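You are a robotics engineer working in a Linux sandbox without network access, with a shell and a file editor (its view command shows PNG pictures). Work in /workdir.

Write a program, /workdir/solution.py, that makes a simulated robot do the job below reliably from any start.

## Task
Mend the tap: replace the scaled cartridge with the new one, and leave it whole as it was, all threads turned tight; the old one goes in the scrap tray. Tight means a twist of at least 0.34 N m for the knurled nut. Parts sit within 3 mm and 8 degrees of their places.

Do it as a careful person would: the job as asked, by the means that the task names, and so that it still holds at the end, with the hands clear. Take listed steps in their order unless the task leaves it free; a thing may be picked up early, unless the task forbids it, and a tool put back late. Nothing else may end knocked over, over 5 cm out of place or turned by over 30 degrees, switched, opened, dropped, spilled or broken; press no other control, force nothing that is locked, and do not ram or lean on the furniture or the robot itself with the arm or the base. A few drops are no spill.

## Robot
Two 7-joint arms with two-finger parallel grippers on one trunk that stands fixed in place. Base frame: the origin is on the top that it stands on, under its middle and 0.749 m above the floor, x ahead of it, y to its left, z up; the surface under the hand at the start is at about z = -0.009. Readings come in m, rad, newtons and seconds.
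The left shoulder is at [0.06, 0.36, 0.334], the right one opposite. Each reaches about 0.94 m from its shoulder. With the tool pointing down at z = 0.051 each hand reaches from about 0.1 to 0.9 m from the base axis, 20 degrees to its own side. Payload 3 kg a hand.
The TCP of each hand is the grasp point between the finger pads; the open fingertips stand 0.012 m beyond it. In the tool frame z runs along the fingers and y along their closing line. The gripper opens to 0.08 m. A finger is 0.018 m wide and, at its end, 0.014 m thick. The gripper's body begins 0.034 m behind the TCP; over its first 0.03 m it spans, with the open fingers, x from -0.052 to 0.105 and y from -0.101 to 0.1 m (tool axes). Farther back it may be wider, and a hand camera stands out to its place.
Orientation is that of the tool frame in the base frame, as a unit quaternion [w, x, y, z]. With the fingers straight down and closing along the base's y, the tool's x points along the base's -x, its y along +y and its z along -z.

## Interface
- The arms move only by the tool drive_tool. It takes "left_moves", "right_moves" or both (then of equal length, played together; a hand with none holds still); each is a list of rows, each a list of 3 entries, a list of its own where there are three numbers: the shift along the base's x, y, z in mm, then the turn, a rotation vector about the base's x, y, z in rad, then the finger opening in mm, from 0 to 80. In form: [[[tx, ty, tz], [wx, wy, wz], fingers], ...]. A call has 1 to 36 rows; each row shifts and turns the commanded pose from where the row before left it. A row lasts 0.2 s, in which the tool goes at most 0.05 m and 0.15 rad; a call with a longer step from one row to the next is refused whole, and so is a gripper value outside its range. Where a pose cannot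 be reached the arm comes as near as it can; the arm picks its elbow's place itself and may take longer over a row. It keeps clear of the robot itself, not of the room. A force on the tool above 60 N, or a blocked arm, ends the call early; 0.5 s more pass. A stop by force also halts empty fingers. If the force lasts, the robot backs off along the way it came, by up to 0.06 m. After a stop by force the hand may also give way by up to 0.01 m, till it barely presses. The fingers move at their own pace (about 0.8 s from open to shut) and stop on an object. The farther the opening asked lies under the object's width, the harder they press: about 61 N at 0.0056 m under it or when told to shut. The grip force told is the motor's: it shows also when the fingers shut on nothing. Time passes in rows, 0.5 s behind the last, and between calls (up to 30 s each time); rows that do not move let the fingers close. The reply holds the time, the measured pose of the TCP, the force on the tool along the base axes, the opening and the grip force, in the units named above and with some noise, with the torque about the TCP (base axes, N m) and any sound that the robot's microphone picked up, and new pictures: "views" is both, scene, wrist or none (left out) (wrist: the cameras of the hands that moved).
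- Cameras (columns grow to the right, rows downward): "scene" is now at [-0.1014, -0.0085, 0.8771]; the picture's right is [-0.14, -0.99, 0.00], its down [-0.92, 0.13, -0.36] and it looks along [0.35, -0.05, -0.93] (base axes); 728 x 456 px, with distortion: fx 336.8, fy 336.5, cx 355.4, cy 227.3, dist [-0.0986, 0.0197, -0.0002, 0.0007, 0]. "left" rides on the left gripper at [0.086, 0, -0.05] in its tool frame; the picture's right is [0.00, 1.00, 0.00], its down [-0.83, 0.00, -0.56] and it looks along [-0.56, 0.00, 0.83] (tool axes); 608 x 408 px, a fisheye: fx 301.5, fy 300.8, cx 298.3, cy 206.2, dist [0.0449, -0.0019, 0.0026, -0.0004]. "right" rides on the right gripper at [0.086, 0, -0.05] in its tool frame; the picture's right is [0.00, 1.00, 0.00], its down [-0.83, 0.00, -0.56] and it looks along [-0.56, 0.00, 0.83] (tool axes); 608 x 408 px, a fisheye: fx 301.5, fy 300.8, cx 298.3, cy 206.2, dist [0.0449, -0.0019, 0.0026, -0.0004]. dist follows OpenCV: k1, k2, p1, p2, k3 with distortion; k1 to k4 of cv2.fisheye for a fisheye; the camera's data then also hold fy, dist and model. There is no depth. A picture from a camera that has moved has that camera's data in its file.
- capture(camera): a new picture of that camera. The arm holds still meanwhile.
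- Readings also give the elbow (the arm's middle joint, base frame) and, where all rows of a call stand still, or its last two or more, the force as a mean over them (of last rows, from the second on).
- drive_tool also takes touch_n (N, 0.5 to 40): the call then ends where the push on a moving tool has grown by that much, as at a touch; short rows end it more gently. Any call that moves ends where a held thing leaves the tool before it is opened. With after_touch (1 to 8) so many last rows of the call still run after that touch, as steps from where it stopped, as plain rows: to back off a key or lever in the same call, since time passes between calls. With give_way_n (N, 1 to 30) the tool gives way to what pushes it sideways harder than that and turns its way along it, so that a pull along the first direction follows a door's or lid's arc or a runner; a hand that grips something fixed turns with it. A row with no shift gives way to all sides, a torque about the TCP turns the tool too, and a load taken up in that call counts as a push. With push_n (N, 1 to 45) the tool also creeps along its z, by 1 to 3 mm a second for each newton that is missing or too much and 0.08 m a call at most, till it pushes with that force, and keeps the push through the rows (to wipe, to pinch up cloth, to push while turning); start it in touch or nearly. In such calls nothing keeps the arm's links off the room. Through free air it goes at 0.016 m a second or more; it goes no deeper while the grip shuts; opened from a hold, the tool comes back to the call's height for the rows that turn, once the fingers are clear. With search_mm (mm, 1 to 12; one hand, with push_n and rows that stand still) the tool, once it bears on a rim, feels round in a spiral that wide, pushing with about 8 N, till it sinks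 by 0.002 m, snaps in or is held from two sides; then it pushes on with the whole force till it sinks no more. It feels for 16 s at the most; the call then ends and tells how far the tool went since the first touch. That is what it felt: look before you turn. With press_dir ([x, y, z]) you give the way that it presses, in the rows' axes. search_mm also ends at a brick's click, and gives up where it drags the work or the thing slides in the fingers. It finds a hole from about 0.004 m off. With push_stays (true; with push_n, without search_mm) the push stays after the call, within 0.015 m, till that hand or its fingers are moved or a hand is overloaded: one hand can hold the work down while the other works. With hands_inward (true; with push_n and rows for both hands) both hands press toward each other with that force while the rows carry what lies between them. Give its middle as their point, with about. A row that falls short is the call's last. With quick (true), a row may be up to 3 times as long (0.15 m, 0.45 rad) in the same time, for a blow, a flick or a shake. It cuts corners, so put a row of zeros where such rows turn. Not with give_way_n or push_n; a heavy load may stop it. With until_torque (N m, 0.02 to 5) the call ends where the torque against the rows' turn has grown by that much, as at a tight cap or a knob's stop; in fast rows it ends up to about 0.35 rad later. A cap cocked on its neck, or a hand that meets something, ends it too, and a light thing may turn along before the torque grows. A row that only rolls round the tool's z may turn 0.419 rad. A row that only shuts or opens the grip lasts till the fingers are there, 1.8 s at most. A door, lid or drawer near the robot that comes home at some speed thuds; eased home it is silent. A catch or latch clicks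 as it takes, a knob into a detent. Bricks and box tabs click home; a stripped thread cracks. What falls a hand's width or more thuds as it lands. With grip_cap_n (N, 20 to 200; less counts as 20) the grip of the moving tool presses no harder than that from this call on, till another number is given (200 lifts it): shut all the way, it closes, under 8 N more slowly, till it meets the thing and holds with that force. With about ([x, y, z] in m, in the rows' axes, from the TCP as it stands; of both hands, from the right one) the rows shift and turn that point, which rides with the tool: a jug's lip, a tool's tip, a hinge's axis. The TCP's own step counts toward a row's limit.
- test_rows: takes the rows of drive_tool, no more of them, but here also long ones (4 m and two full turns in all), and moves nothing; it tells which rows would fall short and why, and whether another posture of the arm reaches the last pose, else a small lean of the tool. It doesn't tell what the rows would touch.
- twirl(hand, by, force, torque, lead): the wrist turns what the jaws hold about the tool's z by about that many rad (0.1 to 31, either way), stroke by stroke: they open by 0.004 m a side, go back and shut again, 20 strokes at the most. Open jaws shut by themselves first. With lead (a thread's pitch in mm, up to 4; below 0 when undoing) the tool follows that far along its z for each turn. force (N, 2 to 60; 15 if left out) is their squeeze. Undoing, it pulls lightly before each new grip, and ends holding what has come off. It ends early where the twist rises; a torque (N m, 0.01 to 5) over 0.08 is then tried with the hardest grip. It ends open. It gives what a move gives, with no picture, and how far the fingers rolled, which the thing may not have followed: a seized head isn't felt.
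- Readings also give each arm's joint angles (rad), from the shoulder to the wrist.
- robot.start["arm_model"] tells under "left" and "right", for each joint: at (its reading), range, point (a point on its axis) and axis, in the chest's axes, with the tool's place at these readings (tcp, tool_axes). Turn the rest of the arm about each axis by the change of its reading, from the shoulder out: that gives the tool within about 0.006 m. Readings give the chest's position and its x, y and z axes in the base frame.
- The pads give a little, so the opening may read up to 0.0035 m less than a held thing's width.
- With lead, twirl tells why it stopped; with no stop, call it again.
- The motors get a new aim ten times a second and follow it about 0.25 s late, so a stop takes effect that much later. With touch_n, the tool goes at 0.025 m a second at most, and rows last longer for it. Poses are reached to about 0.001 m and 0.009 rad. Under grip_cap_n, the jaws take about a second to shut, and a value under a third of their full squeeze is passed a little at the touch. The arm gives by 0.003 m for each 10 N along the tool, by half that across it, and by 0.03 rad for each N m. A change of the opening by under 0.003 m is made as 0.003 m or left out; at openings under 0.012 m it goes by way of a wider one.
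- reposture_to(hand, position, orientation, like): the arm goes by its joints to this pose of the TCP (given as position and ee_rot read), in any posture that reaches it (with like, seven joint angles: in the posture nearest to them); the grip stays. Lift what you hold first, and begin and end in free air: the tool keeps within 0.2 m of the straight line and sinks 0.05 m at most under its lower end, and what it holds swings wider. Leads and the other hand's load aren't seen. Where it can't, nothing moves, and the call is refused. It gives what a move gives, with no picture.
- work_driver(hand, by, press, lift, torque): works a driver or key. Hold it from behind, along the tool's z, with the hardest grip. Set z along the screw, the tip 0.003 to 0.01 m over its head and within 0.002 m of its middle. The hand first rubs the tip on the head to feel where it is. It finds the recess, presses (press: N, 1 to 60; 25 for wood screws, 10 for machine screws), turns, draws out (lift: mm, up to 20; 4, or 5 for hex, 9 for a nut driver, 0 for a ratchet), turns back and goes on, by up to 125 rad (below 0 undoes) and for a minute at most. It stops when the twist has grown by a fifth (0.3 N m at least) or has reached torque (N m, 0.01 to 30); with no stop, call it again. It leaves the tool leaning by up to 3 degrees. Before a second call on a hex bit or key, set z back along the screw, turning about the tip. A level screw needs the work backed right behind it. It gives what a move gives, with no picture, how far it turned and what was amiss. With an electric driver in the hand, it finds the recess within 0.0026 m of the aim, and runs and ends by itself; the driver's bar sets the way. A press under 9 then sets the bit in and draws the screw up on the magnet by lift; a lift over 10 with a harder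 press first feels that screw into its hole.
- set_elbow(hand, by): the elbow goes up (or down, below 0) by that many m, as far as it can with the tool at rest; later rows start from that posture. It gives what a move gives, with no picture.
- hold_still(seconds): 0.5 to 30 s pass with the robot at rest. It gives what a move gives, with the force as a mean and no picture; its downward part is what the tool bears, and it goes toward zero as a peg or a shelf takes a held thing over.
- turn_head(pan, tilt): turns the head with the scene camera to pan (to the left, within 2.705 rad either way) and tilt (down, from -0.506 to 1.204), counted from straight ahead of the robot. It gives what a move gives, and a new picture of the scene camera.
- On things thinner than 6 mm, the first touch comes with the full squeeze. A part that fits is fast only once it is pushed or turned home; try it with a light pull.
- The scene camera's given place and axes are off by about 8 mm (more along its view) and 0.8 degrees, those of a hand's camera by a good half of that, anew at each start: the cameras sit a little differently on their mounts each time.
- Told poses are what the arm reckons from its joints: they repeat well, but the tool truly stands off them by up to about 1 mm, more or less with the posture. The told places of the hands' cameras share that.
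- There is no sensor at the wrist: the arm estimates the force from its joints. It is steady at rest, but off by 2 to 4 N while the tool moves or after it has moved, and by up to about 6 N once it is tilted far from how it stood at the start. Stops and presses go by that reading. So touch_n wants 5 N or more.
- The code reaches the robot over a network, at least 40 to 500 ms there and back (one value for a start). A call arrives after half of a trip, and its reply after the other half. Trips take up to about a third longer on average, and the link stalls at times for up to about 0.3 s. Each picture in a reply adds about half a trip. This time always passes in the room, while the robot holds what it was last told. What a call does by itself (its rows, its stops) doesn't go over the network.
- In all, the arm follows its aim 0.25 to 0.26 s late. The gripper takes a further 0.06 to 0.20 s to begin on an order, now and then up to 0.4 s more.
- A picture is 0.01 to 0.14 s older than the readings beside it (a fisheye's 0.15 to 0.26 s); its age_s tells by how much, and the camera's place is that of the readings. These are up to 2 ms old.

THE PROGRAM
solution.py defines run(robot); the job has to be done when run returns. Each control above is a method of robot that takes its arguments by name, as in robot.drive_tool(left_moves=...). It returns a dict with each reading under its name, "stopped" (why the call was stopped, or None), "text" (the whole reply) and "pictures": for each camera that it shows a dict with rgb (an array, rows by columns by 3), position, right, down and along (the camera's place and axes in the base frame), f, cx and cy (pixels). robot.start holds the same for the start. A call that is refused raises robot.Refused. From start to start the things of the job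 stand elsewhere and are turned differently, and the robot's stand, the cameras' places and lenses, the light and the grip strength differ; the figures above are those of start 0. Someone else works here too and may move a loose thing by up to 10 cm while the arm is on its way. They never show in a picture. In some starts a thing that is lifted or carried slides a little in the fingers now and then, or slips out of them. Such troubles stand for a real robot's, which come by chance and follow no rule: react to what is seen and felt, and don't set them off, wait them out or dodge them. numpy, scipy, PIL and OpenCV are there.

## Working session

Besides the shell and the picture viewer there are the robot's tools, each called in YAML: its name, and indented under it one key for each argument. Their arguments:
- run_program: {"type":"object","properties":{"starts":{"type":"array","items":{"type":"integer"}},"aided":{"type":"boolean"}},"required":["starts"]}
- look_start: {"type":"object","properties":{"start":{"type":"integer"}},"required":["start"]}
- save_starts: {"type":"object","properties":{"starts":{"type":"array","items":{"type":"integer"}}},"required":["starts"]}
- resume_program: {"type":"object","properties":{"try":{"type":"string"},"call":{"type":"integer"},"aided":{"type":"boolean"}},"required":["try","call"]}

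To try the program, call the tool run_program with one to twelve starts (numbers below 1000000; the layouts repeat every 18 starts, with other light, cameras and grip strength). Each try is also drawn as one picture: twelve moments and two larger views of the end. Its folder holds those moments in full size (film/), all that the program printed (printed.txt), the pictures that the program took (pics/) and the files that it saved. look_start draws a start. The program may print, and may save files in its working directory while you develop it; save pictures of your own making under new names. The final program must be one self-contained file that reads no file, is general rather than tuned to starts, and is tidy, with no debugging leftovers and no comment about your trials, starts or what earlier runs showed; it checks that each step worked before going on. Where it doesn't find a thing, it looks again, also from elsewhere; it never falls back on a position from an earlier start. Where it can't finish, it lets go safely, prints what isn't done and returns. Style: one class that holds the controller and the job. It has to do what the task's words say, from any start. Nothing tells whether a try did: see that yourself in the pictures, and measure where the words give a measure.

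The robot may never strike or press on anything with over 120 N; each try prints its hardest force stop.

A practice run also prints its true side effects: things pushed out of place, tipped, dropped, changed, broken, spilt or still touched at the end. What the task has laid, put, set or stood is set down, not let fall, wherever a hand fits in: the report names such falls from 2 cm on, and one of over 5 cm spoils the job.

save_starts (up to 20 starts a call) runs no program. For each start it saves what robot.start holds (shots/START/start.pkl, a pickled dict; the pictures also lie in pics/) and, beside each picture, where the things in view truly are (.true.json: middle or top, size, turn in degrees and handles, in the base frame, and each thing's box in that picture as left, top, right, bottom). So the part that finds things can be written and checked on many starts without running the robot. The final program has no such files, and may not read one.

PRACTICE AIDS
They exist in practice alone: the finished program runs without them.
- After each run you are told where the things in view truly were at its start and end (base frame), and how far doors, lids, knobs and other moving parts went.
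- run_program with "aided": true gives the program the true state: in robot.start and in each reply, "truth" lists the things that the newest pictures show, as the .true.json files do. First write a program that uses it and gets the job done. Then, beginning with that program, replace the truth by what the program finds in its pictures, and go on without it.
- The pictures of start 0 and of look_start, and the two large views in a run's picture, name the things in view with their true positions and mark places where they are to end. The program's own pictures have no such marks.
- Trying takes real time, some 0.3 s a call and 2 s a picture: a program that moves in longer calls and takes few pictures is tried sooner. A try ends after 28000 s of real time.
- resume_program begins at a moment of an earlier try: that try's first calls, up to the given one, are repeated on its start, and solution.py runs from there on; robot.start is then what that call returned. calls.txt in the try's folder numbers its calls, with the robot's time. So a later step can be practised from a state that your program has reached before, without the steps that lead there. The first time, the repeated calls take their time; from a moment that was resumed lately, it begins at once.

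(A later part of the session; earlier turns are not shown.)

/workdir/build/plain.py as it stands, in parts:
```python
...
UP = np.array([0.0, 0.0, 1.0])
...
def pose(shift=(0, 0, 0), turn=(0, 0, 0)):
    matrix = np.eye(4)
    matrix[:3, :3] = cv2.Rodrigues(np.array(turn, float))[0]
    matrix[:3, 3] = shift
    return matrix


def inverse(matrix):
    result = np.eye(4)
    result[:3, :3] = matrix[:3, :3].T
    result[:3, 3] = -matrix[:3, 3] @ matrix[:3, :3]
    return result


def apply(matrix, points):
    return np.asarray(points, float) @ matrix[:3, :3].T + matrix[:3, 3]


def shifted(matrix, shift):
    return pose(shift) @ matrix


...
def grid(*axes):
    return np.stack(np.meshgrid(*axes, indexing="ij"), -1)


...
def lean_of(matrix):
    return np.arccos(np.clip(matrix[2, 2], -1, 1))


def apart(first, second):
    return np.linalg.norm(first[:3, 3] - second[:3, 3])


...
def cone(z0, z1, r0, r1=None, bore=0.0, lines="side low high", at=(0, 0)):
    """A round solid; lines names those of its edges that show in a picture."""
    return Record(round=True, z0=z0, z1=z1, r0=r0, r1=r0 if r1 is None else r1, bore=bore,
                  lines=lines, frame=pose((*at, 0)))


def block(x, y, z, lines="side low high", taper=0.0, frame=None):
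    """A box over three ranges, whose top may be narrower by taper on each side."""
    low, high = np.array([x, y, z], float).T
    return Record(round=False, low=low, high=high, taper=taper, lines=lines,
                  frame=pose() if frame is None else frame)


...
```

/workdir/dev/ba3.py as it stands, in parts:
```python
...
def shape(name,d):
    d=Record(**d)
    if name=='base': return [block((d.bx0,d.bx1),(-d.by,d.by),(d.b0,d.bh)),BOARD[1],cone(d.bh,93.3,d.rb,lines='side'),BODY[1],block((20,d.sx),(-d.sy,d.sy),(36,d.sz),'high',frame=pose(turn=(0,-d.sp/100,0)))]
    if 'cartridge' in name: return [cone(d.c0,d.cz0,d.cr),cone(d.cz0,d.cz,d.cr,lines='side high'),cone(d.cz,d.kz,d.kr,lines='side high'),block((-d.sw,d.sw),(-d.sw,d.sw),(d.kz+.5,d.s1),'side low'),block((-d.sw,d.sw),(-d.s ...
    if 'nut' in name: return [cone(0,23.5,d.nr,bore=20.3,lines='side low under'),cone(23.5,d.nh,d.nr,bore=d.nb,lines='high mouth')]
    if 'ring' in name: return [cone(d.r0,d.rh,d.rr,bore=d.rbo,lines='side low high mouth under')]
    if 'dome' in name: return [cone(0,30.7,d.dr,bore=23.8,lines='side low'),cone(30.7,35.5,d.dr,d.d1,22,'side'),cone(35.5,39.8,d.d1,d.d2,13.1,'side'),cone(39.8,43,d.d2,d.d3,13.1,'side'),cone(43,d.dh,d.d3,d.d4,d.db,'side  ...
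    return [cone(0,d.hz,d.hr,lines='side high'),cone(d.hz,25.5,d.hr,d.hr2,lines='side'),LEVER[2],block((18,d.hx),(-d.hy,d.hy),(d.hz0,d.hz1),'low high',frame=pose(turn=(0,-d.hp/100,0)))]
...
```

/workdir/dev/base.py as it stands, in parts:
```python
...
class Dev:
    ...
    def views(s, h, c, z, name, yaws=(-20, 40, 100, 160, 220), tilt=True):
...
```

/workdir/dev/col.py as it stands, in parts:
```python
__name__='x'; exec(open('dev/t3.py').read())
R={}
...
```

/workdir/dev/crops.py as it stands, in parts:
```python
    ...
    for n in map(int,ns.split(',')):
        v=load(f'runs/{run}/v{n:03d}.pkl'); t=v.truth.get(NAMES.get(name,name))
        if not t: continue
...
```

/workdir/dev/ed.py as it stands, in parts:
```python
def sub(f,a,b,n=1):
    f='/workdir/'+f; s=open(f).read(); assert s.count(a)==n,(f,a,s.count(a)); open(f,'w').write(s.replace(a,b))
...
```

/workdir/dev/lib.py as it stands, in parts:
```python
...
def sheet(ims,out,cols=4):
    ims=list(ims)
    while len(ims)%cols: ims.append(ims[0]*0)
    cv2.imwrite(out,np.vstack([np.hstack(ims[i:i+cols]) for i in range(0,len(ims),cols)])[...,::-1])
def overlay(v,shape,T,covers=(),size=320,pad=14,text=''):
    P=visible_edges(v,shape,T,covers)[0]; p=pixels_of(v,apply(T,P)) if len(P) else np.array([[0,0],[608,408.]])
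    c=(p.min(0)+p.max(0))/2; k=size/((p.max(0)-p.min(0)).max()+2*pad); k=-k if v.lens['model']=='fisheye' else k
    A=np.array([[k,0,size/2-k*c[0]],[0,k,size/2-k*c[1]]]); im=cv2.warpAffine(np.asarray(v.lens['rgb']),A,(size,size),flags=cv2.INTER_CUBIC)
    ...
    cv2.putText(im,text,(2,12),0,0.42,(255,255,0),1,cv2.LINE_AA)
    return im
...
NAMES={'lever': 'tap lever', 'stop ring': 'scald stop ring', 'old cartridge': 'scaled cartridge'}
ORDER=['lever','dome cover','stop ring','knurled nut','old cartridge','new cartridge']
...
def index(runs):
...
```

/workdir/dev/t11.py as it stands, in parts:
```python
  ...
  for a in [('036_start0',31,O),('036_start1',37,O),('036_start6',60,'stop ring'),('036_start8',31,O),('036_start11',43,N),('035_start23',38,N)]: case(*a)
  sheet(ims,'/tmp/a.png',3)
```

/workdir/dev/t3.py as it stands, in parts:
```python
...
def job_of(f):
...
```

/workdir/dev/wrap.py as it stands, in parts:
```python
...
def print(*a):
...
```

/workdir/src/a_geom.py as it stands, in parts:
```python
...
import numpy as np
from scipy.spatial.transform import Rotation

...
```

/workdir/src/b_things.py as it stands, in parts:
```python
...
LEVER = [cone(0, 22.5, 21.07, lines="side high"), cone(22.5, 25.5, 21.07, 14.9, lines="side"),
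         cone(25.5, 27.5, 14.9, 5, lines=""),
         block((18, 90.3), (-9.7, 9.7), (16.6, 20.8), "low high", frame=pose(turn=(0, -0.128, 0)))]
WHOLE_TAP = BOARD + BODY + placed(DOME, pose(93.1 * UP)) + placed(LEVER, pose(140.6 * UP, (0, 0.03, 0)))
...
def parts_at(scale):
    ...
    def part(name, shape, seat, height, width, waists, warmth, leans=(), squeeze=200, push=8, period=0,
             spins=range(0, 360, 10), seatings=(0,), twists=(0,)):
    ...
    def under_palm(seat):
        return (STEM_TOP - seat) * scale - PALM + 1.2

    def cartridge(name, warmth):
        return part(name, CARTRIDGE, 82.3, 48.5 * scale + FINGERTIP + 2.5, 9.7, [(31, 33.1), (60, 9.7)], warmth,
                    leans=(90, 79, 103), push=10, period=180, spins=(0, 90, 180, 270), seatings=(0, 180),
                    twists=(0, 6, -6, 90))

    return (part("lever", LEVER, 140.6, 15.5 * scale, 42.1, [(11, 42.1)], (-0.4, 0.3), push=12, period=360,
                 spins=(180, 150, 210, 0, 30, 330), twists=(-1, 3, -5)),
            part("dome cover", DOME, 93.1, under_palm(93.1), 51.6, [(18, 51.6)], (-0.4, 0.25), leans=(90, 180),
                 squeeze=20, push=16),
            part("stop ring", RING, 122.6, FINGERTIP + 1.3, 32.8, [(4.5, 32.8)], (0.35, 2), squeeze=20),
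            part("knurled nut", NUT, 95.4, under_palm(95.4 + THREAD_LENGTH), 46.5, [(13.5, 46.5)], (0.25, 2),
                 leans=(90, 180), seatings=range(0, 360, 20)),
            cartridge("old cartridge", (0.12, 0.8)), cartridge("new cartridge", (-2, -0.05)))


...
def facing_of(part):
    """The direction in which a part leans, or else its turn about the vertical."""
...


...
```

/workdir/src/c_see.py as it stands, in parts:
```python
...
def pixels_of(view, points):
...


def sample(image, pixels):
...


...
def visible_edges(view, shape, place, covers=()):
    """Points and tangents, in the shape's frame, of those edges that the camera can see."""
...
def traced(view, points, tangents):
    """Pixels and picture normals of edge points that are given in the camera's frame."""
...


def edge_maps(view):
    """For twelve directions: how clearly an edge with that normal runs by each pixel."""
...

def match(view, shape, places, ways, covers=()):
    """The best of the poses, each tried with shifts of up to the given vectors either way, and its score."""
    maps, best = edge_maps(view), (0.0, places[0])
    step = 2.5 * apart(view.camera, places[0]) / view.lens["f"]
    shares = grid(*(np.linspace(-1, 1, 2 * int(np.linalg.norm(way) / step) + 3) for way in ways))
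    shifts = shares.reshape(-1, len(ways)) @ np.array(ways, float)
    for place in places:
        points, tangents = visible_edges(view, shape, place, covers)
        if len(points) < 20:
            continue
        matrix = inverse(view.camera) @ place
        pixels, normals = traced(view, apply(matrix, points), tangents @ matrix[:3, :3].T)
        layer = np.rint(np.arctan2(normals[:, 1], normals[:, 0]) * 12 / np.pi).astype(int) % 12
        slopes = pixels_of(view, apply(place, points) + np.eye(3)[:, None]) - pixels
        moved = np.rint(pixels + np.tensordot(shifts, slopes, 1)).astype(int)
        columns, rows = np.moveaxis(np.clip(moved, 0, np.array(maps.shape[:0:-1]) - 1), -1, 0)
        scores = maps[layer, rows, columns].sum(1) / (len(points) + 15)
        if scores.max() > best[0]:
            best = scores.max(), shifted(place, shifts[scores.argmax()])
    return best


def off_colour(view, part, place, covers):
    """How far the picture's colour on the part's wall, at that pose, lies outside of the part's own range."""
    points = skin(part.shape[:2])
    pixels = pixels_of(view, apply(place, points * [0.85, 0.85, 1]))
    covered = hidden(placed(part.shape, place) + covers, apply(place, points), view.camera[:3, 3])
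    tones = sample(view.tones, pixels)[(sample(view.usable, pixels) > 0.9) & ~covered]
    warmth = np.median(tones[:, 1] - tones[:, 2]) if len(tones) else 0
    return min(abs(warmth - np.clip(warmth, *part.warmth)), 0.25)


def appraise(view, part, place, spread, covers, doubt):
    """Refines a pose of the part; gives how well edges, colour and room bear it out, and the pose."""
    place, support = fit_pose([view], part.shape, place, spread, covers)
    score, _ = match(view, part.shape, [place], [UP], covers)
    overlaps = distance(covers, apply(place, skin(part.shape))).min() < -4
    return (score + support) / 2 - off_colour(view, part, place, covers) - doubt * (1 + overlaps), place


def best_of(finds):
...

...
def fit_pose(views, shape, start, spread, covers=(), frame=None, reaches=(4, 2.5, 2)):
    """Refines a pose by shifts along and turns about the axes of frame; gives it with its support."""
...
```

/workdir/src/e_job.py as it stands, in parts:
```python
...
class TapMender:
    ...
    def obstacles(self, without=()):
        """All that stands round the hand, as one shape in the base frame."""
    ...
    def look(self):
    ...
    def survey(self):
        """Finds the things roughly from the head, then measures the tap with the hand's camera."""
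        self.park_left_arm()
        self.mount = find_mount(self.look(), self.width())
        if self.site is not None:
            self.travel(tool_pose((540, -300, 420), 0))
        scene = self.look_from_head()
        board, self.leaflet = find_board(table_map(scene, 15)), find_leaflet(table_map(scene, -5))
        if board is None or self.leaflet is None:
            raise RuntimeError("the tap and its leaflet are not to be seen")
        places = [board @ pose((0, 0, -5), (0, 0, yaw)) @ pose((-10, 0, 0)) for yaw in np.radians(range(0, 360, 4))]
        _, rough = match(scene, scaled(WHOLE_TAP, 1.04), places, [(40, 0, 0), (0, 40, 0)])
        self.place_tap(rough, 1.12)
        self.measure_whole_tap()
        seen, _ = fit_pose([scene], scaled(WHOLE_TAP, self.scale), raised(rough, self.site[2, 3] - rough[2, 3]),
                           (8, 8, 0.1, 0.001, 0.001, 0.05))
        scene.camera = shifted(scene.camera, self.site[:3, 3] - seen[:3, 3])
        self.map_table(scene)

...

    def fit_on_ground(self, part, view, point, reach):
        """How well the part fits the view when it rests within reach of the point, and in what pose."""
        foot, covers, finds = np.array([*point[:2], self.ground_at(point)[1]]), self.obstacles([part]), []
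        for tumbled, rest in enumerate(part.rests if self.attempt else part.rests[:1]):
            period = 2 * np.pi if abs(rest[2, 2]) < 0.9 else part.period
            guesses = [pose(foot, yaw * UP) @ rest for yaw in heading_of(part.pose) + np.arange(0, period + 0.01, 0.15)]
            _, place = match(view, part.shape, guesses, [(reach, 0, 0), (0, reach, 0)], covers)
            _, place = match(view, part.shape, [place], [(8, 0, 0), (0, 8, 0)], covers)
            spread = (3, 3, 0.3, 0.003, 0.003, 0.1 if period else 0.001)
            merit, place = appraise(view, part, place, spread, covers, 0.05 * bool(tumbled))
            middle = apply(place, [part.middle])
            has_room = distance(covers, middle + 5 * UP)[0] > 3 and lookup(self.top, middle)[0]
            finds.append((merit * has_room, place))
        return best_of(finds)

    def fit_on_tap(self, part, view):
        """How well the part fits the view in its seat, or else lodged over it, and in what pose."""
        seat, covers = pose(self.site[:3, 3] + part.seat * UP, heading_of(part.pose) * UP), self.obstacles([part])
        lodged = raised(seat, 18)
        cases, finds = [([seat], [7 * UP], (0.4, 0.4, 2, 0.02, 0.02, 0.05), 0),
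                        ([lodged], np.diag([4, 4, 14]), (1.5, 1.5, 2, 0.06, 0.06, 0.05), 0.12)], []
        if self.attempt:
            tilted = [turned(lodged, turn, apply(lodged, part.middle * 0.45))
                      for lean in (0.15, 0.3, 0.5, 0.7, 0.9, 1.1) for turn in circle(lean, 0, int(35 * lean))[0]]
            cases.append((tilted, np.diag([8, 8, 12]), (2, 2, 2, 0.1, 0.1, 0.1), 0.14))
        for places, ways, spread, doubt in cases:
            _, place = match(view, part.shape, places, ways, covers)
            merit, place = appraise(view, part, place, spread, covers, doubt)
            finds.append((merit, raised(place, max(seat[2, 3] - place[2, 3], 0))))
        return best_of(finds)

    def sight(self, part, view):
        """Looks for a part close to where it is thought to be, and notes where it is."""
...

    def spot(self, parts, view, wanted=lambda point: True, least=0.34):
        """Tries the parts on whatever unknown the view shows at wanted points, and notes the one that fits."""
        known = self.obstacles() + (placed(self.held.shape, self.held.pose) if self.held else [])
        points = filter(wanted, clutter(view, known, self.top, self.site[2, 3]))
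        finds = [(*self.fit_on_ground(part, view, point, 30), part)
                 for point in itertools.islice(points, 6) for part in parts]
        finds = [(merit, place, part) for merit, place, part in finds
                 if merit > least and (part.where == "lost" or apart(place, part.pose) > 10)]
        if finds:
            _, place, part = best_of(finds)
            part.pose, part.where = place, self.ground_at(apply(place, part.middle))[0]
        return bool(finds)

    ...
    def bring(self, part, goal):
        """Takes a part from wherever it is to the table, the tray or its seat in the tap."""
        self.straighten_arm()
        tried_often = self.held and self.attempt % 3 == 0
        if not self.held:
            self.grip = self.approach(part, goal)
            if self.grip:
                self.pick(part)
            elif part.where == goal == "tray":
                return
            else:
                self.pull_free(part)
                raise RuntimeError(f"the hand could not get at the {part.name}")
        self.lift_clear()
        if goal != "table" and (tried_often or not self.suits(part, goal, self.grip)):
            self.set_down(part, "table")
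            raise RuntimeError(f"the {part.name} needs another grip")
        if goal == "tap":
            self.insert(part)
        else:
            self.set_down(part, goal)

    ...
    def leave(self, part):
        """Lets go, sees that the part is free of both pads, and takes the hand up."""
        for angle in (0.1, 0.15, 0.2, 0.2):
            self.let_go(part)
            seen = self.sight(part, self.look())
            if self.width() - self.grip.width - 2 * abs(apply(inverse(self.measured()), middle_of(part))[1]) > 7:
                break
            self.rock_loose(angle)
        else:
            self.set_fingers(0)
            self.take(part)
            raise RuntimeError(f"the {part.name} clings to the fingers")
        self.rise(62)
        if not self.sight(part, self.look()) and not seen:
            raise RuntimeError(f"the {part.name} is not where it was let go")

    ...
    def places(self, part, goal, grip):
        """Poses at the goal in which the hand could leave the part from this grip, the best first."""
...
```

```bash
cd /workdir && cp -r src /tmp/src_037 && cat dev/ed.py && cat > /tmp/e1.py <<'E'
exec(open('dev/ed.py').read())
C='src/c_see.py'; J='src/e_job.py'; P='src/d_paths.py'; B='src/b_things.py'
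s=open(C).read(); a=s.index('def match('); b=s.index('def off_colour(')
s=s[:a]+'''def edge_hits(view, shape, place, shifts, covers):
    """How many of the shape's visible edge points meet an edge at each of the shifts, and how many there are."""
    points, tangents = visible_edges(view, shape, place, covers)
    if len(points) < 20:
        return np.zeros(len(shifts)), 0
    maps, matrix = edge_maps(view), inverse(view.camera) @ place
    pixels, normals = traced(view, apply(matrix, points), tangents @ matrix[:3, :3].T)
    layer = np.rint(np.arctan2(normals[:, 1], normals[:, 0]) * 12 / np.pi).astype(int) % 12
    slopes = pixels_of(view, apply(place, points) + np.eye(3)[:, None]) - pixels
    moved = np.rint(pixels + np.tensordot(shifts, slopes, 1)).astype(int)
    columns, rows = np.moveaxis(np.clip(moved, 0, np.array(maps.shape[:0:-1]) - 1), -1, 0)
    return maps[layer, rows, columns].sum(1), len(points)


def match(views, shape, places, ways, covers=()):
    """The best of the poses, each tried with shifts of up to the given vectors either way, and its score."""
    step = min(2.5 * apart(view.camera, places[0]) / view.lens["f"] for view in views)
    shares = grid(*(np.linspace(-1, 1, 2 * int(np.linalg.norm(way) / step) + 3) for way in ways))
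    shifts, finds = shares.reshape(-1, len(ways)) @ np.array(ways, float), [(0.0, places[0])]
    for place in places:
        hits, counts = zip(*(edge_hits(view, shape, place, shifts, covers) for view in views))
        scores = sum(hits) / (sum(counts) + 15)
        finds.append((scores.max(), shifted(place, shifts[scores.argmax()])))
    return best_of(finds)


'''+s[b:]
s=s.replace('''def appraise(view, part,''','def appraise(views, part,').replace('fit_pose([view], part.shape, place, spread, covers)','fit_pose(views, part.shape, place, spread, covers)').replace('match(view, part.shape, [place], [UP]','match(views, part.shape, [place], [UP]').replace('off_colour(view, part, place, covers) -','off_colour(views[-1], part, place, covers) -')
open(C,'w').write(s)
s=open(J).read()
a=s.index('    def fit_on_ground'); b=s.index('    def spot(')
blk=s[a:b].replace('part, view,','part, views,').replace('part, view)','part, views)').replace('match(view,','match(views,').replace('appraise(view,','appraise(views,').replace('fits the view ','fits the views ')
s=s[:a]+blk+s[b:]
s=s.replace('match(view,','match([view],').replace('match(scene,','match([scene],').replace('self.fit_on_ground(part, view, point, 30)','self.fit_on_ground(part, [view], point, 30)').replace('self.sight(part, self.look())','self.sight(part, [self.look()])')
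open(J,'w').write(s)
sub(B,'''         cone(25.5, 27.5, 14.9, 5, lines=""),
''','''         cone(25.5, 27.5, 14.9, 5, lines=""), cone(0, 1, 19.3, lines="low"), block((-5, 5), (-5, 5), (0, 1), "low"),
''')
sub(B,'''(-0.4, 0.3), push=12, period=360,
                 spins=''','''(-0.4, 0.3), leans=[184], push=12,
                 period=360, spins=''')
E
python3 /tmp/e1.py && cat > dev/t14.py <<'E'
# multi-view fits of fallen parts against the truth
__name__='x'
exec(open('dev/t3.py').read())
out=[]
for run in sys.argv[1:]:
    I=index([run]); last=None; views=[]; n=0
    for d in I:
        t=d['truth'].get(NAMES.get(d['part'],d['part']))
        if d['tool'] is None or not t or 'approach' not in d['who'] or not d['state']['attempt'] or t['centre'][2]>0.08: continue
        c=np.array(t['centre'])*1000; key=(d['part'],tuple((c/3).round()),t['tilt'])
        if key!=last: views=[]; last=key
        if len(views)>=4: continue
        j,v=job_of(d['f']); p=j.parts[ORDER.index(d['part'])]
        if sample(v.usable,pixels_of(v,c[None]))[0]<.9 or np.linalg.norm(c-v.camera[:3,3])>400: continue
        views.append(v); R=[]
        for vs in ([v],views[-3:])[:1+(len(views)>1)]:
            m,T=j.fit_on_ground(p,vs,c-(apply(pose(turn=(0,0,np.radians(t['yaw']))),(34,0,0)) if p is j.lever else 0)+[4,-3,0],16)
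            e=np.linalg.norm(apply(T,p.middle+([34,0,3] if p is j.lever else 0))-c); bad=e>5 or abs(np.degrees(lean_of(T))-t['tilt'])>25
            p.pose=T; R.append('%s m%.2f s%.2f e%.0f l%.0f f%.0f'%('BAD' if bad else ' ok',m,match([v],p.shape,[T],[UP],j.obstacles([p]))[0],e,np.degrees(lean_of(T)),np.degrees(facing_of(p))))
        print(run[9:],d['f'][-7:-4],d['part'][:5],'t',t['tilt'],'d%.0f'%np.linalg.norm(c-v.camera[:3,3]),' | '.join(R),flush=True)
E
(python3 dev/t14.py 037_start{0,1,2,3} > /tmp/a.txt &  python3 dev/t14.py 037_start{5,6,7,8,9,10,11} > /tmp/b.txt; wait); cat /tmp/a.txt /tmp/b.txt | wc -l; cat /tmp/a.txt /tmp/b.txt | grep -v " t 0 .* ok.* ok\| t 0 d[0-9]*  ok[^|]*$"
```

```text
def sub(f,a,b,n=1):
    f='/workdir/'+f; s=open(f).read(); assert s.count(a)==n,(f,a,s.count(a)); open(f,'w').write(s.replace(a,b))
def swap(f,name,new):
    """replace a def (module level or method) by name"""
    import ast
    f='/workdir/'+f; s=open(f).read(); L=s.split('\n'); n=[x for x in ast.walk(ast.parse(s)) if isinstance(x,ast.FunctionDef) and x.name==name]; assert len(n)==1,(name,len(n))
    L[n[0].lineno-1:n[0].end_lineno+(0 if new.strip() else 1)]=new.strip('\n').split('\n') if new.strip() else []; open(f,'w').write('\n'.join(L))
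145
0 045 new c t 90 d384 BAD m0.33 s0.42 e11 l79 f-124
1 008 lever t 161 d109 BAD m0.51 s0.51 e3 l0 f-54
1 009 lever t 161 d121 BAD m0.49 s0.51 e3 l0 f-54 | BAD m0.46 s0.49 e4 l0 f-54
1 010 lever t 161 d117 BAD m0.44 s0.44 e3 l0 f-54 | BAD m0.42 s0.40 e3 l0 f-55
1 020 dome  t 90 d397  ok m0.41 s0.37 e2 l90 f120
1 026 dome  t 90 d344 BAD m0.36 s0.37 e9 l90 f-140 |  ok m0.43 s0.34 e1 l90 f122
1 027 dome  t 90 d122  ok m0.45 s0.43 e1 l90 f123 |  ok m0.43 s0.41 e1 l90 f123
1 028 dome  t 90 d158  ok m0.38 s0.41 e2 l90 f122 |  ok m0.41 s0.39 e1 l90 f123
1 033 dome  t 90 d162 BAD m0.27 s0.31 e16 l90 f55
1 034 dome  t 90 d323 BAD m0.29 s0.22 e13 l0 f139 | BAD m0.30 s0.27 e3 l0 f139
1 035 dome  t 90 d162  ok m0.28 s0.31 e3 l90 f56 |  ok m0.35 s0.37 e2 l90 f50
1 036 dome  t 90 d162  ok m0.38 s0.35 e4 l90 f50 | BAD m0.33 s0.15 e3 l0 f50
1 052 dome  t 90 d164 BAD m0.31 s0.33 e6 l90 f-51
1 053 dome  t 90 d164 BAD m0.33 s0.27 e6 l0 f42 |  ok m0.36 s0.33 e1 l90 f40
1 054 dome  t 90 d145  ok m0.36 s0.35 e1 l90 f40 |  ok m0.37 s0.33 e1 l90 f40
1 055 dome  t 90 d164 BAD m0.29 s0.24 e6 l0 f40 |  ok m0.35 s0.34 e1 l90 f40
1 064 dome  t 90 d323  ok m0.42 s0.40 e1 l90 f131
1 065 dome  t 90 d162  ok m0.28 s0.32 e1 l90 f130 |  ok m0.33 s0.30 e3 l90 f130
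1 066 dome  t 90 d164  ok m0.31 s0.38 e2 l90 f135 |  ok m0.31 s0.32 e3 l90 f129
1 067 dome  t 90 d164  ok m0.33 s0.36 e2 l90 f-50 |  ok m0.28 s0.35 e2 l90 f-49
1 069 dome  t 90 d163  ok m0.38 s0.38 e1 l90 f44
1 070 dome  t 90 d164  ok m0.32 s0.34 e3 l90 f138 |  ok m0.37 s0.33 e1 l90 f44
1 071 dome  t 90 d144  ok m0.39 s0.35 e1 l90 f43 |  ok m0.37 s0.36 e1 l90 f44
1 072 dome  t 90 d164 BAD m0.35 s0.28 e6 l0 f43 |  ok m0.36 s0.34 e1 l90 f44
2 014 dome  t 180 d379  ok m0.52 s0.54 e1 l180 f-81
2 015 dome  t 180 d138  ok m0.45 s0.44 e2 l180 f-81 |  ok m0.46 s0.44 e2 l180 f-81
2 016 dome  t 180 d129  ok m0.53 s0.51 e2 l180 f-81 |  ok m0.50 s0.51 e2 l180 f-81
2 021 dome  t 90 d170 BAD m0.36 s0.30 e5 l0 f140
2 022 dome  t 90 d159  ok m0.34 s0.37 e1 l90 f139 |  ok m0.32 s0.38 e1 l90 f139
2 023 dome  t 90 d170 BAD m0.31 s0.34 e6 l90 f140 |  ok m0.34 s0.35 e0 l90 f140
2 024 dome  t 90 d169 BAD m0.34 s0.34 e6 l90 f140 |  ok m0.35 s0.36 e0 l90 f140
2 090 dome  t 180 d354  ok m0.46 s0.49 e1 l180 f-13
2 091 dome  t 180 d127  ok m0.41 s0.49 e1 l180 f-13 |  ok m0.44 s0.48 e0 l180 f-13
2 092 dome  t 180 d128  ok m0.40 s0.46 e1 l180 f-13 |  ok m0.44 s0.45 e1 l180 f-13
2 097 dome  t 90 d168  ok m0.40 s0.39 e2 l90 f141
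2 109 lever t 176 d274  ok m0.65 s0.61 e4 l176 f29
2 111 lever t 176 d131 BAD m0.41 s0.53 e5 l176 f31 |  ok m0.60 s0.59 e5 l176 f30
2 112 lever t 176 d131 BAD m0.39 s0.43 e10 l0 f-148 | BAD m0.52 s0.53 e5 l177 f31
2 113 lever t 176 d129  ok m0.47 s0.52 e4 l176 f31 |  ok m0.57 s0.62 e5 l176 f30
2 120 lever t 176 d129 BAD m0.40 s0.39 e9 l0 f-119
2 122 lever t 176 d129  ok m0.59 s0.62 e4 l176 f60
2 123 lever t 176 d131  ok m0.59 s0.63 e4 l176 f60 |  ok m0.68 s0.65 e4 l176 f59
2 129 lever t 176 d130  ok m0.63 s0.61 e4 l176 f61
2 136 lever t 176 d130  ok m0.59 s0.66 e4 l176 f62
3 041 new c t 90 d243  ok m0.44 s0.41 e1 l90 f-49
3 042 new c t 90 d340  ok m0.53 s0.45 e1 l90 f-51 |  ok m0.50 s0.45 e1 l90 f-51
3 043 new c t 90 d322  ok m0.55 s0.50 e1 l90 f-53
3 044 new c t 103 d324  ok m0.57 s0.53 e0 l103 f-58
3 045 new c t 90 d323  ok m0.48 s0.47 e1 l90 f-60
3 046 new c t 90 d322  ok m0.47 s0.46 e1 l90 f-60
3 047 new c t 90 d320  ok m0.53 s0.49 e2 l90 f-63
3 048 new c t 90 d322  ok m0.53 s0.51 e1 l90 f-64
3 049 new c t 90 d321  ok m0.52 s0.50 e1 l90 f-64
3 050 new c t 90 d323  ok m0.53 s0.48 e2 l90 f-65
3 051 new c t 90 d320  ok m0.59 s0.49 e1 l90 f-65
3 052 new c t 90 d320  ok m0.54 s0.51 e0 l90 f-64
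5 008 lever t 176 d349  ok m0.50 s0.59 e1 l176 f-35
5 009 lever t 176 d225  ok m0.45 s0.45 e2 l176 f-34 |  ok m0.47 s0.46 e1 l176 f-34
5 010 lever t 176 d348 BAD m0.53 s0.45 e8 l0 f146 |  ok m0.47 s0.51 e1 l176 f-34
5 011 lever t 176 d126  ok m0.56 s0.60 e2 l176 f-34
5 031 knurl t 90 d197  ok m0.62 s0.58 e1 l90 f65
5 032 knurl t 90 d154  ok m0.61 s0.66 e1 l90 f66 |  ok m0.62 s0.65 e1 l90 f65
5 037 knurl t 90 d163  ok m0.59 s0.61 e1 l90 f100
5 042 knurl t 90 d162  ok m0.62 s0.61 e1 l90 f-20 |  ok m0.37 s0.11 e1 l90 f100
5 047 knurl t 90 d162  ok m0.61 s0.60 e1 l90 f60 |  ok m0.32 s0.11 e1 l90 f-20
5 052 knurl t 90 d162  ok m0.57 s0.61 e1 l90 f100
5 057 knurl t 90 d162  ok m0.61 s0.60 e1 l90 f-20
5 062 knurl t 90 d163  ok m0.56 s0.62 e0 l90 f59 |  ok m0.36 s0.62 e1 l90 f59
5 067 knurl t 90 d162  ok m0.58 s0.62 e1 l90 f100 |  ok m0.32 s0.10 e1 l90 f-20
5 072 knurl t 90 d163  ok m0.61 s0.61 e1 l90 f-20 |  ok m0.32 s0.61 e0 l90 f-20
5 075 knurl t 180 d377 BAD m0.00 s0.47 e3 l0 f35
5 076 knurl t 180 d375 BAD m0.00 s0.47 e2 l0 f35 | BAD m0.00 s0.40 e2 l0 f35
5 078 knurl t 180 d395 BAD m0.00 s0.51 e2 l0 f35 | BAD m0.00 s0.50 e2 l0 f35
5 080 knurl t 180 d353 BAD m0.00 s0.54 e1 l0 f35 | BAD m0.00 s0.54 e2 l0 f35
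6 065 dome  t 90 d248  ok m0.44 s0.44 e1 l90 f-38
6 066 dome  t 90 d334 BAD m0.31 s0.27 e5 l0 f-93 |  ok m0.45 s0.34 e1 l90 f-38
6 067 dome  t 90 d319  ok m0.45 s0.49 e5 l90 f-130
6 068 dome  t 90 d319  ok m0.46 s0.50 e4 l90 f-131 |  ok m0.49 s0.49 e5 l90 f-131
6 069 dome  t 90 d145  ok m0.42 s0.40 e1 l90 f-41 |  ok m0.42 s0.40 e1 l90 f-41
6 070 dome  t 90 d319  ok m0.44 s0.52 e4 l90 f-125
6 071 dome  t 90 d319  ok m0.41 s0.49 e5 l90 f-127 |  ok m0.45 s0.49 e4 l90 f-126
6 072 dome  t 90 d158  ok m0.32 s0.37 e3 l90 f140 |  ok m0.38 s0.31 e4 l90 f-133
6 073 dome  t 90 d319  ok m0.43 s0.52 e4 l90 f-128
6 074 dome  t 90 d324  ok m0.51 s0.49 e3 l90 f-133 |  ok m0.47 s0.53 e4 l90 f-132
6 075 dome  t 90 d151 BAD m0.24 s0.33 e11 l90 f47 | BAD m0.37 s0.15 e5 l90 f-134
6 076 dome  t 90 d178  ok m0.38 s0.45 e1 l90 f-37
6 077 dome  t 90 d320  ok m0.49 s0.56 e1 l90 f-36 |  ok m0.44 s0.54 e1 l90 f-37
6 078 dome  t 90 d163  ok m0.43 s0.41 e1 l90 f-36 |  ok m0.41 s0.40 e0 l90 f-36
6 079 dome  t 90 d175  ok m0.38 s0.41 e1 l90 f-43
6 080 dome  t 90 d320 BAD m0.44 s0.38 e7 l0 f-36 |  ok m0.41 s0.52 e1 l90 f-42
6 081 dome  t 90 d148  ok m0.36 s0.36 e1 l90 f-44 |  ok m0.39 s0.35 e1 l90 f-43
6 082 dome  t 180 d143  ok m0.57 s0.58 e1 l180 f-138
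6 083 dome  t 180 d171  ok m0.61 s0.65 e1 l180 f-138 |  ok m0.57 s0.64 e1 l180 f-138
6 088 dome  t 90 d173  ok m0.38 s0.42 e1 l90 f-26
6 089 dome  t 90 d319 BAD m0.42 s0.51 e5 l90 f-116 | BAD m0.31 s0.23 e8 l0 f-116
6 090 dome  t 90 d162 BAD m0.33 s0.37 e8 l90 f68 |  ok m0.39 s0.29 e1 l90 f-25
6 091 dome  t 90 d162  ok m0.36 s0.39 e1 l90 f69 |  ok m0.32 s0.35 e4 l90 f-23
6 094 dome  t 90 d322 BAD m0.46 s0.41 e8 l0 f69
6 095 dome  t 90 d147  ok m0.45 s0.47 e1 l90 f-21 |  ok m0.46 s0.46 e1 l90 f-21
6 096 dome  t 90 d134  ok m0.43 s0.49 e1 l90 f-21 |  ok m0.48 s0.50 e1 l90 f-21
6 102 dome  t 90 d163  ok m0.42 s0.44 e2 l90 f-126
7 036 old c t 90 d398  ok m0.43 s0.39 e2 l90 f109
7 040 old c t 103 d109  ok m0.45 s0.49 e2 l103 f109
7 042 old c t 103 d114  ok m0.46 s0.53 e2 l103 f109 |  ok m0.48 s0.52 e2 l103 f109
7 043 old c t 103 d143  ok m0.52 s0.55 e2 l103 f109 |  ok m0.50 s0.55 e2 l103 f109
8 026 knurl t 90 d365  ok m0.51 s0.52 e1 l90 f4
8 027 knurl t 90 d196  ok m0.42 s0.42 e1 l90 f5
8 028 knurl t 90 d343  ok m0.50 s0.51 e1 l90 f9 |  ok m0.50 s0.53 e1 l90 f7
8 029 knurl t 90 d169  ok m0.67 s0.66 e1 l90 f-173
8 034 knurl t 90 d163  ok m0.57 s0.71 e1 l90 f-1
8 039 knurl t 90 d162  ok m0.53 s0.61 e1 l90 f160
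8 044 knurl t 90 d164  ok m0.61 s0.71 e1 l90 f-0
8 049 knurl t 90 d168  ok m0.57 s0.62 e1 l90 f-19
8 054 knurl t 90 d167  ok m0.56 s0.68 e1 l90 f-179
8 059 knurl t 90 d166  ok m0.59 s0.64 e1 l90 f-179
8 064 knurl t 90 d166  ok m0.55 s0.66 e1 l90 f-180
8 069 knurl t 90 d166  ok m0.59 s0.66 e1 l90 f180
```

```bash
cd /workdir && cat > dev/t15.py <<'E'
# overlays of ground fits: run:n,n,...
__name__='x'
exec(open('dev/t3.py').read())
ims=[]
for spec in sys.argv[1:]:
    run,ns=spec.split(':')
    for n in map(int,ns.split(',')):
        j,v=job_of(f'runs/{run}/v{n:03d}.pkl'); p=j.parts[ORDER.index(v.part)]; t=v.truth[NAMES.get(v.part,v.part)]; c=np.array(t['centre'])*1000; j.attempt=1
        p.rests=[min(p.rests,key=lambda r:abs(np.degrees(lean_of(r))-t['tilt']))]
        m,T=j.fit_on_ground(p,[v],c-(apply(pose(turn=(0,0,np.radians(t['yaw']))),(34,0,0)) if p is j.lever else 0),30)
        ims.append(overlay(v,p.shape,T,j.obstacles([p]),380,text='%s %d m%.2f'%(run[9:],n,m)))
sheet(ims,'/tmp/a.png',4)
E
python3 dev/t15.py 037_start1:28,35,36,37 037_start6:78,82 037_start2:123 037_start1:8
```

```text
(no output)
```

View /tmp/a.png

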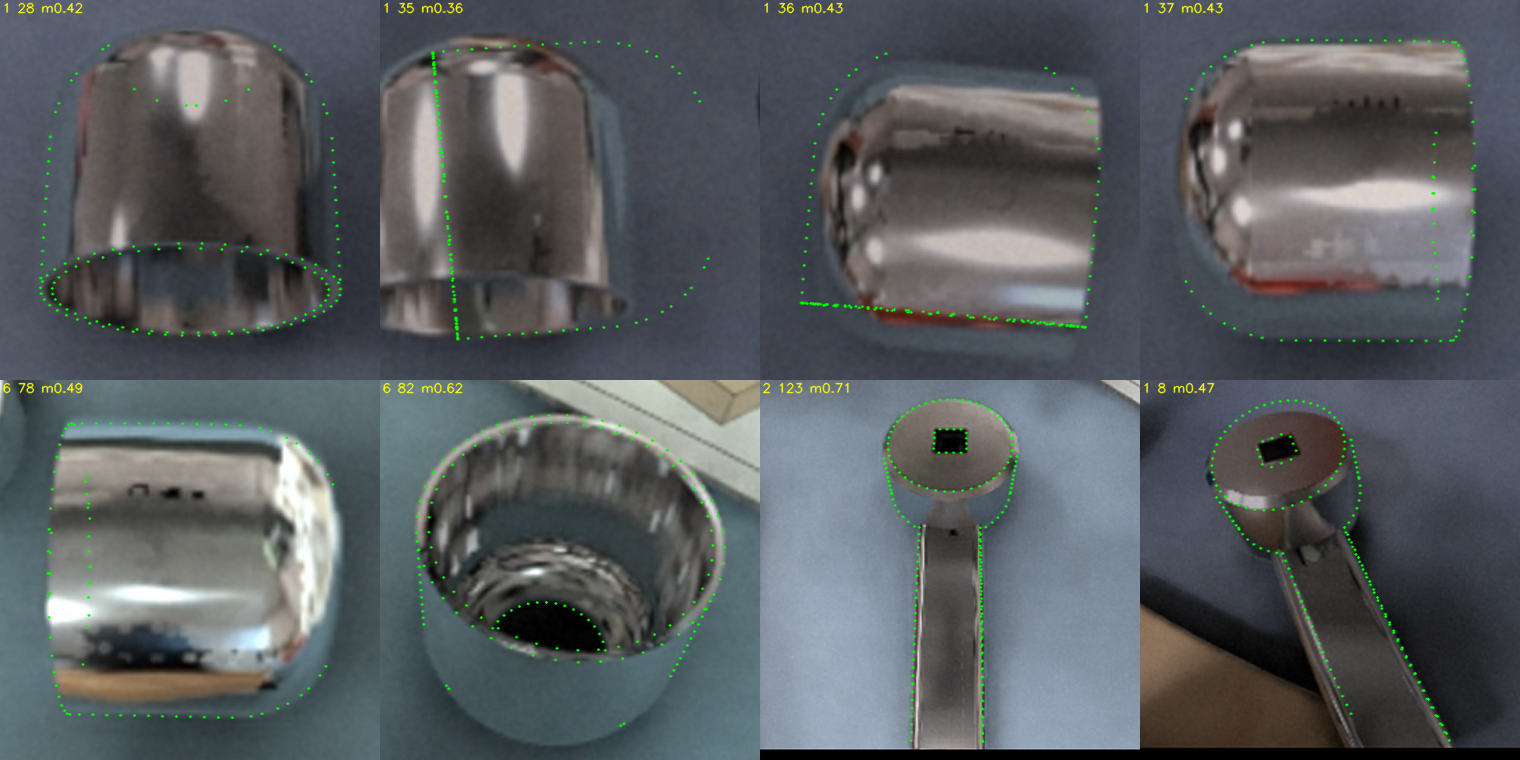

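```bash
cd /workdir && cat > /tmp/e2.py <<'E'
exec(open('dev/ed.py').read())
C='src/c_see.py'; J='src/e_job.py'; P='src/d_paths.py'; B='src/b_things.py'
sub(C,'''    return maps[layer, rows, columns].sum(1), len(points)
''','''    crowds = KDTree(pixels).query_ball_point(pixels, 1.2 * view.lens["f"] / apart(view.camera, place), return_length=True)
    return maps[layer, rows, columns] @ (1 / crowds), np.sum(1 / crowds)
''')
sub('src/a_geom.py','from scipy.spatial.transform','from scipy.spatial import KDTree\nfrom scipy.spatial.transform')
E
python3 /tmp/e2.py; cp /tmp/a.txt /tmp/a0.txt; cp /tmp/b.txt /tmp/b0.txt
sed -i 's/key=(d\[.part.\],tuple((c\/3).round()),t\[.tilt.\])/key=(d["part"],tuple((c\/3).round()),t["tilt"],t["yaw"]\/\/6)/; s/bad=e>5 or/bad=e>5.5 or (t["tilt"]==90 and p in (j.dome,) and 0) or/' dev/t14.py
(python3 dev/t14.py 037_start{1,2} > /tmp/a.txt &  python3 dev/t14.py 037_start6 > /tmp/b.txt; wait); cat /tmp/a.txt /tmp/b.txt | grep "dome  t 90\|lever"
```

```text
1 008 lever t 161 d109 BAD m0.51 s0.51 e3 l0 f-54
1 009 lever t 161 d121 BAD m0.48 s0.49 e3 l0 f-54 | BAD m0.45 s0.47 e4 l0 f-54
1 010 lever t 161 d117 BAD m0.44 s0.44 e3 l0 f-54 | BAD m0.42 s0.40 e3 l0 f-55
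1 020 dome  t 90 d397  ok m0.42 s0.38 e2 l90 f120
1 026 dome  t 90 d344 BAD m0.32 s0.38 e6 l90 f30 |  ok m0.43 s0.36 e1 l90 f122
1 027 dome  t 90 d122  ok m0.37 s0.43 e3 l90 f119 |  ok m0.42 s0.40 e1 l90 f122
1 028 dome  t 90 d158  ok m0.35 s0.35 e2 l90 f122 |  ok m0.39 s0.33 e1 l90 f122
1 033 dome  t 90 d162  ok m0.28 s0.31 e2 l90 f-128
1 034 dome  t 90 d323 BAD m0.29 s0.22 e13 l0 f139 |  ok m0.31 s0.37 e1 l90 f-126
1 035 dome  t 90 d162  ok m0.26 s0.31 e2 l90 f-125 |  ok m0.30 s0.32 e1 l90 f-125
1 036 dome  t 90 d162 BAD m0.27 s0.21 e8 l0 f55 |  ok m0.31 s0.26 e4 l90 f47
1 052 dome  t 90 d164  ok m0.38 s0.38 e1 l90 f42
1 053 dome  t 90 d164 BAD m0.35 s0.30 e6 l0 f42 |  ok m0.37 s0.35 e1 l90 f40
1 054 dome  t 90 d145  ok m0.35 s0.34 e1 l90 f40 |  ok m0.38 s0.32 e1 l90 f40
1 055 dome  t 90 d164 BAD m0.31 s0.29 e6 l0 f40 |  ok m0.37 s0.36 e1 l90 f40
1 064 dome  t 90 d323  ok m0.41 s0.37 e1 l90 f131
1 065 dome  t 90 d162  ok m0.43 s0.38 e1 l90 f39 |  ok m0.40 s0.38 e1 l90 f39
1 066 dome  t 90 d164 BAD m0.31 s0.29 e6 l0 f39 |  ok m0.39 s0.39 e1 l90 f39
1 067 dome  t 90 d164  ok m0.34 s0.37 e2 l90 f-50 |  ok m0.40 s0.30 e1 l90 f39
1 069 dome  t 90 d163  ok m0.39 s0.38 e1 l90 f44
1 070 dome  t 90 d164 BAD m0.33 s0.30 e6 l0 f44 |  ok m0.38 s0.35 e1 l90 f44
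1 071 dome  t 90 d144  ok m0.39 s0.35 e1 l90 f43 |  ok m0.38 s0.35 e1 l90 f44
1 072 dome  t 90 d164 BAD m0.36 s0.31 e6 l0 f43 |  ok m0.38 s0.37 e1 l90 f44
2 021 dome  t 90 d170  ok m0.31 s0.33 e2 l90 f141
2 022 dome  t 90 d159  ok m0.34 s0.37 e1 l90 f139 |  ok m0.33 s0.38 e1 l90 f139
2 023 dome  t 90 d170 BAD m0.31 s0.25 e6 l0 f137 |  ok m0.32 s0.37 e1 l90 f139
2 024 dome  t 90 d169  ok m0.32 s0.37 e1 l90 f140 |  ok m0.36 s0.36 e0 l90 f140
2 097 dome  t 90 d168  ok m0.40 s0.39 e2 l90 f141
2 109 lever t 176 d274  ok m0.65 s0.62 e4 l176 f29
2 111 lever t 176 d131  ok m0.42 s0.48 e5 l176 f31 |  ok m0.60 s0.57 e5 l176 f30
2 112 lever t 176 d131 BAD m0.37 s0.42 e9 l0 f-149 |  ok m0.51 s0.50 e5 l177 f31
2 113 lever t 176 d129  ok m0.48 s0.54 e4 l176 f31 |  ok m0.56 s0.60 e5 l176 f30
2 120 lever t 176 d129  ok m0.41 s0.45 e4 l176 f61
2 122 lever t 176 d129  ok m0.58 s0.59 e4 l176 f60
2 123 lever t 176 d131  ok m0.59 s0.63 e4 l176 f60 |  ok m0.66 s0.62 e4 l176 f59
2 129 lever t 176 d130  ok m0.63 s0.62 e4 l176 f61
2 136 lever t 176 d130  ok m0.57 s0.62 e4 l176 f62
6 008 lever t 0 d179  ok m0.57 s0.67 e3 l0 f120
6 009 lever t 0 d166  ok m0.57 s0.59 e2 l0 f121 |  ok m0.60 s0.58 e2 l0 f121
6 065 dome  t 90 d248  ok m0.45 s0.46 e1 l90 f-38
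6 066 dome  t 90 d334  ok m0.43 s0.38 e1 l90 f-39 |  ok m0.49 s0.41 e1 l90 f-38
6 067 dome  t 90 d319  ok m0.43 s0.46 e5 l90 f-130
6 068 dome  t 90 d319  ok m0.45 s0.47 e4 l90 f-131 |  ok m0.47 s0.46 e4 l90 f-131
6 069 dome  t 90 d145  ok m0.44 s0.42 e1 l90 f-41 |  ok m0.41 s0.42 e1 l90 f-41
6 070 dome  t 90 d319  ok m0.44 s0.50 e4 l90 f-125
6 071 dome  t 90 d319 BAD m0.39 s0.41 e6 l90 f-133 |  ok m0.46 s0.44 e5 l90 f-133
6 072 dome  t 90 d158  ok m0.42 s0.44 e1 l90 f-43 |  ok m0.36 s0.32 e2 l90 f-127
6 073 dome  t 90 d319  ok m0.42 s0.50 e4 l90 f-128
6 074 dome  t 90 d324  ok m0.48 s0.43 e3 l90 f-133 |  ok m0.46 s0.48 e4 l90 f-132
6 075 dome  t 90 d151  ok m0.27 s0.34 e1 l90 f-135 |  ok m0.38 s0.36 e1 l90 f-42
6 076 dome  t 90 d178  ok m0.38 s0.45 e1 l90 f-37
6 077 dome  t 90 d320 BAD m0.44 s0.47 e6 l90 f-127 |  ok m0.42 s0.46 e1 l90 f-37
6 078 dome  t 90 d163  ok m0.44 s0.43 e1 l90 f-36 |  ok m0.40 s0.42 e0 l90 f-36
6 079 dome  t 90 d175  ok m0.37 s0.40 e1 l90 f-43
6 080 dome  t 90 d320  ok m0.39 s0.44 e5 l90 f-124 |  ok m0.39 s0.46 e1 l90 f-40
6 081 dome  t 90 d148  ok m0.36 s0.37 e1 l90 f-44 |  ok m0.38 s0.35 e1 l90 f-43
6 088 dome  t 90 d173  ok m0.38 s0.42 e1 l90 f-26
6 089 dome  t 90 d319 BAD m0.43 s0.48 e6 l90 f-111 |  ok m0.37 s0.24 e1 l90 f-26
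6 090 dome  t 90 d162 BAD m0.33 s0.38 e8 l90 f68 |  ok m0.38 s0.30 e1 l90 f-25
6 091 dome  t 90 d162  ok m0.36 s0.41 e1 l90 f69 |  ok m0.33 s0.32 e5 l90 f-23
6 094 dome  t 90 d322  ok m0.42 s0.54 e4 l90 f-111
6 095 dome  t 90 d147  ok m0.44 s0.46 e1 l90 f-21 |  ok m0.44 s0.45 e1 l90 f-21
6 096 dome  t 90 d134  ok m0.42 s0.48 e1 l90 f-21 |  ok m0.47 s0.49 e1 l90 f-21
6 102 dome  t 90 d163  ok m0.41 s0.42 e2 l90 f-126
```

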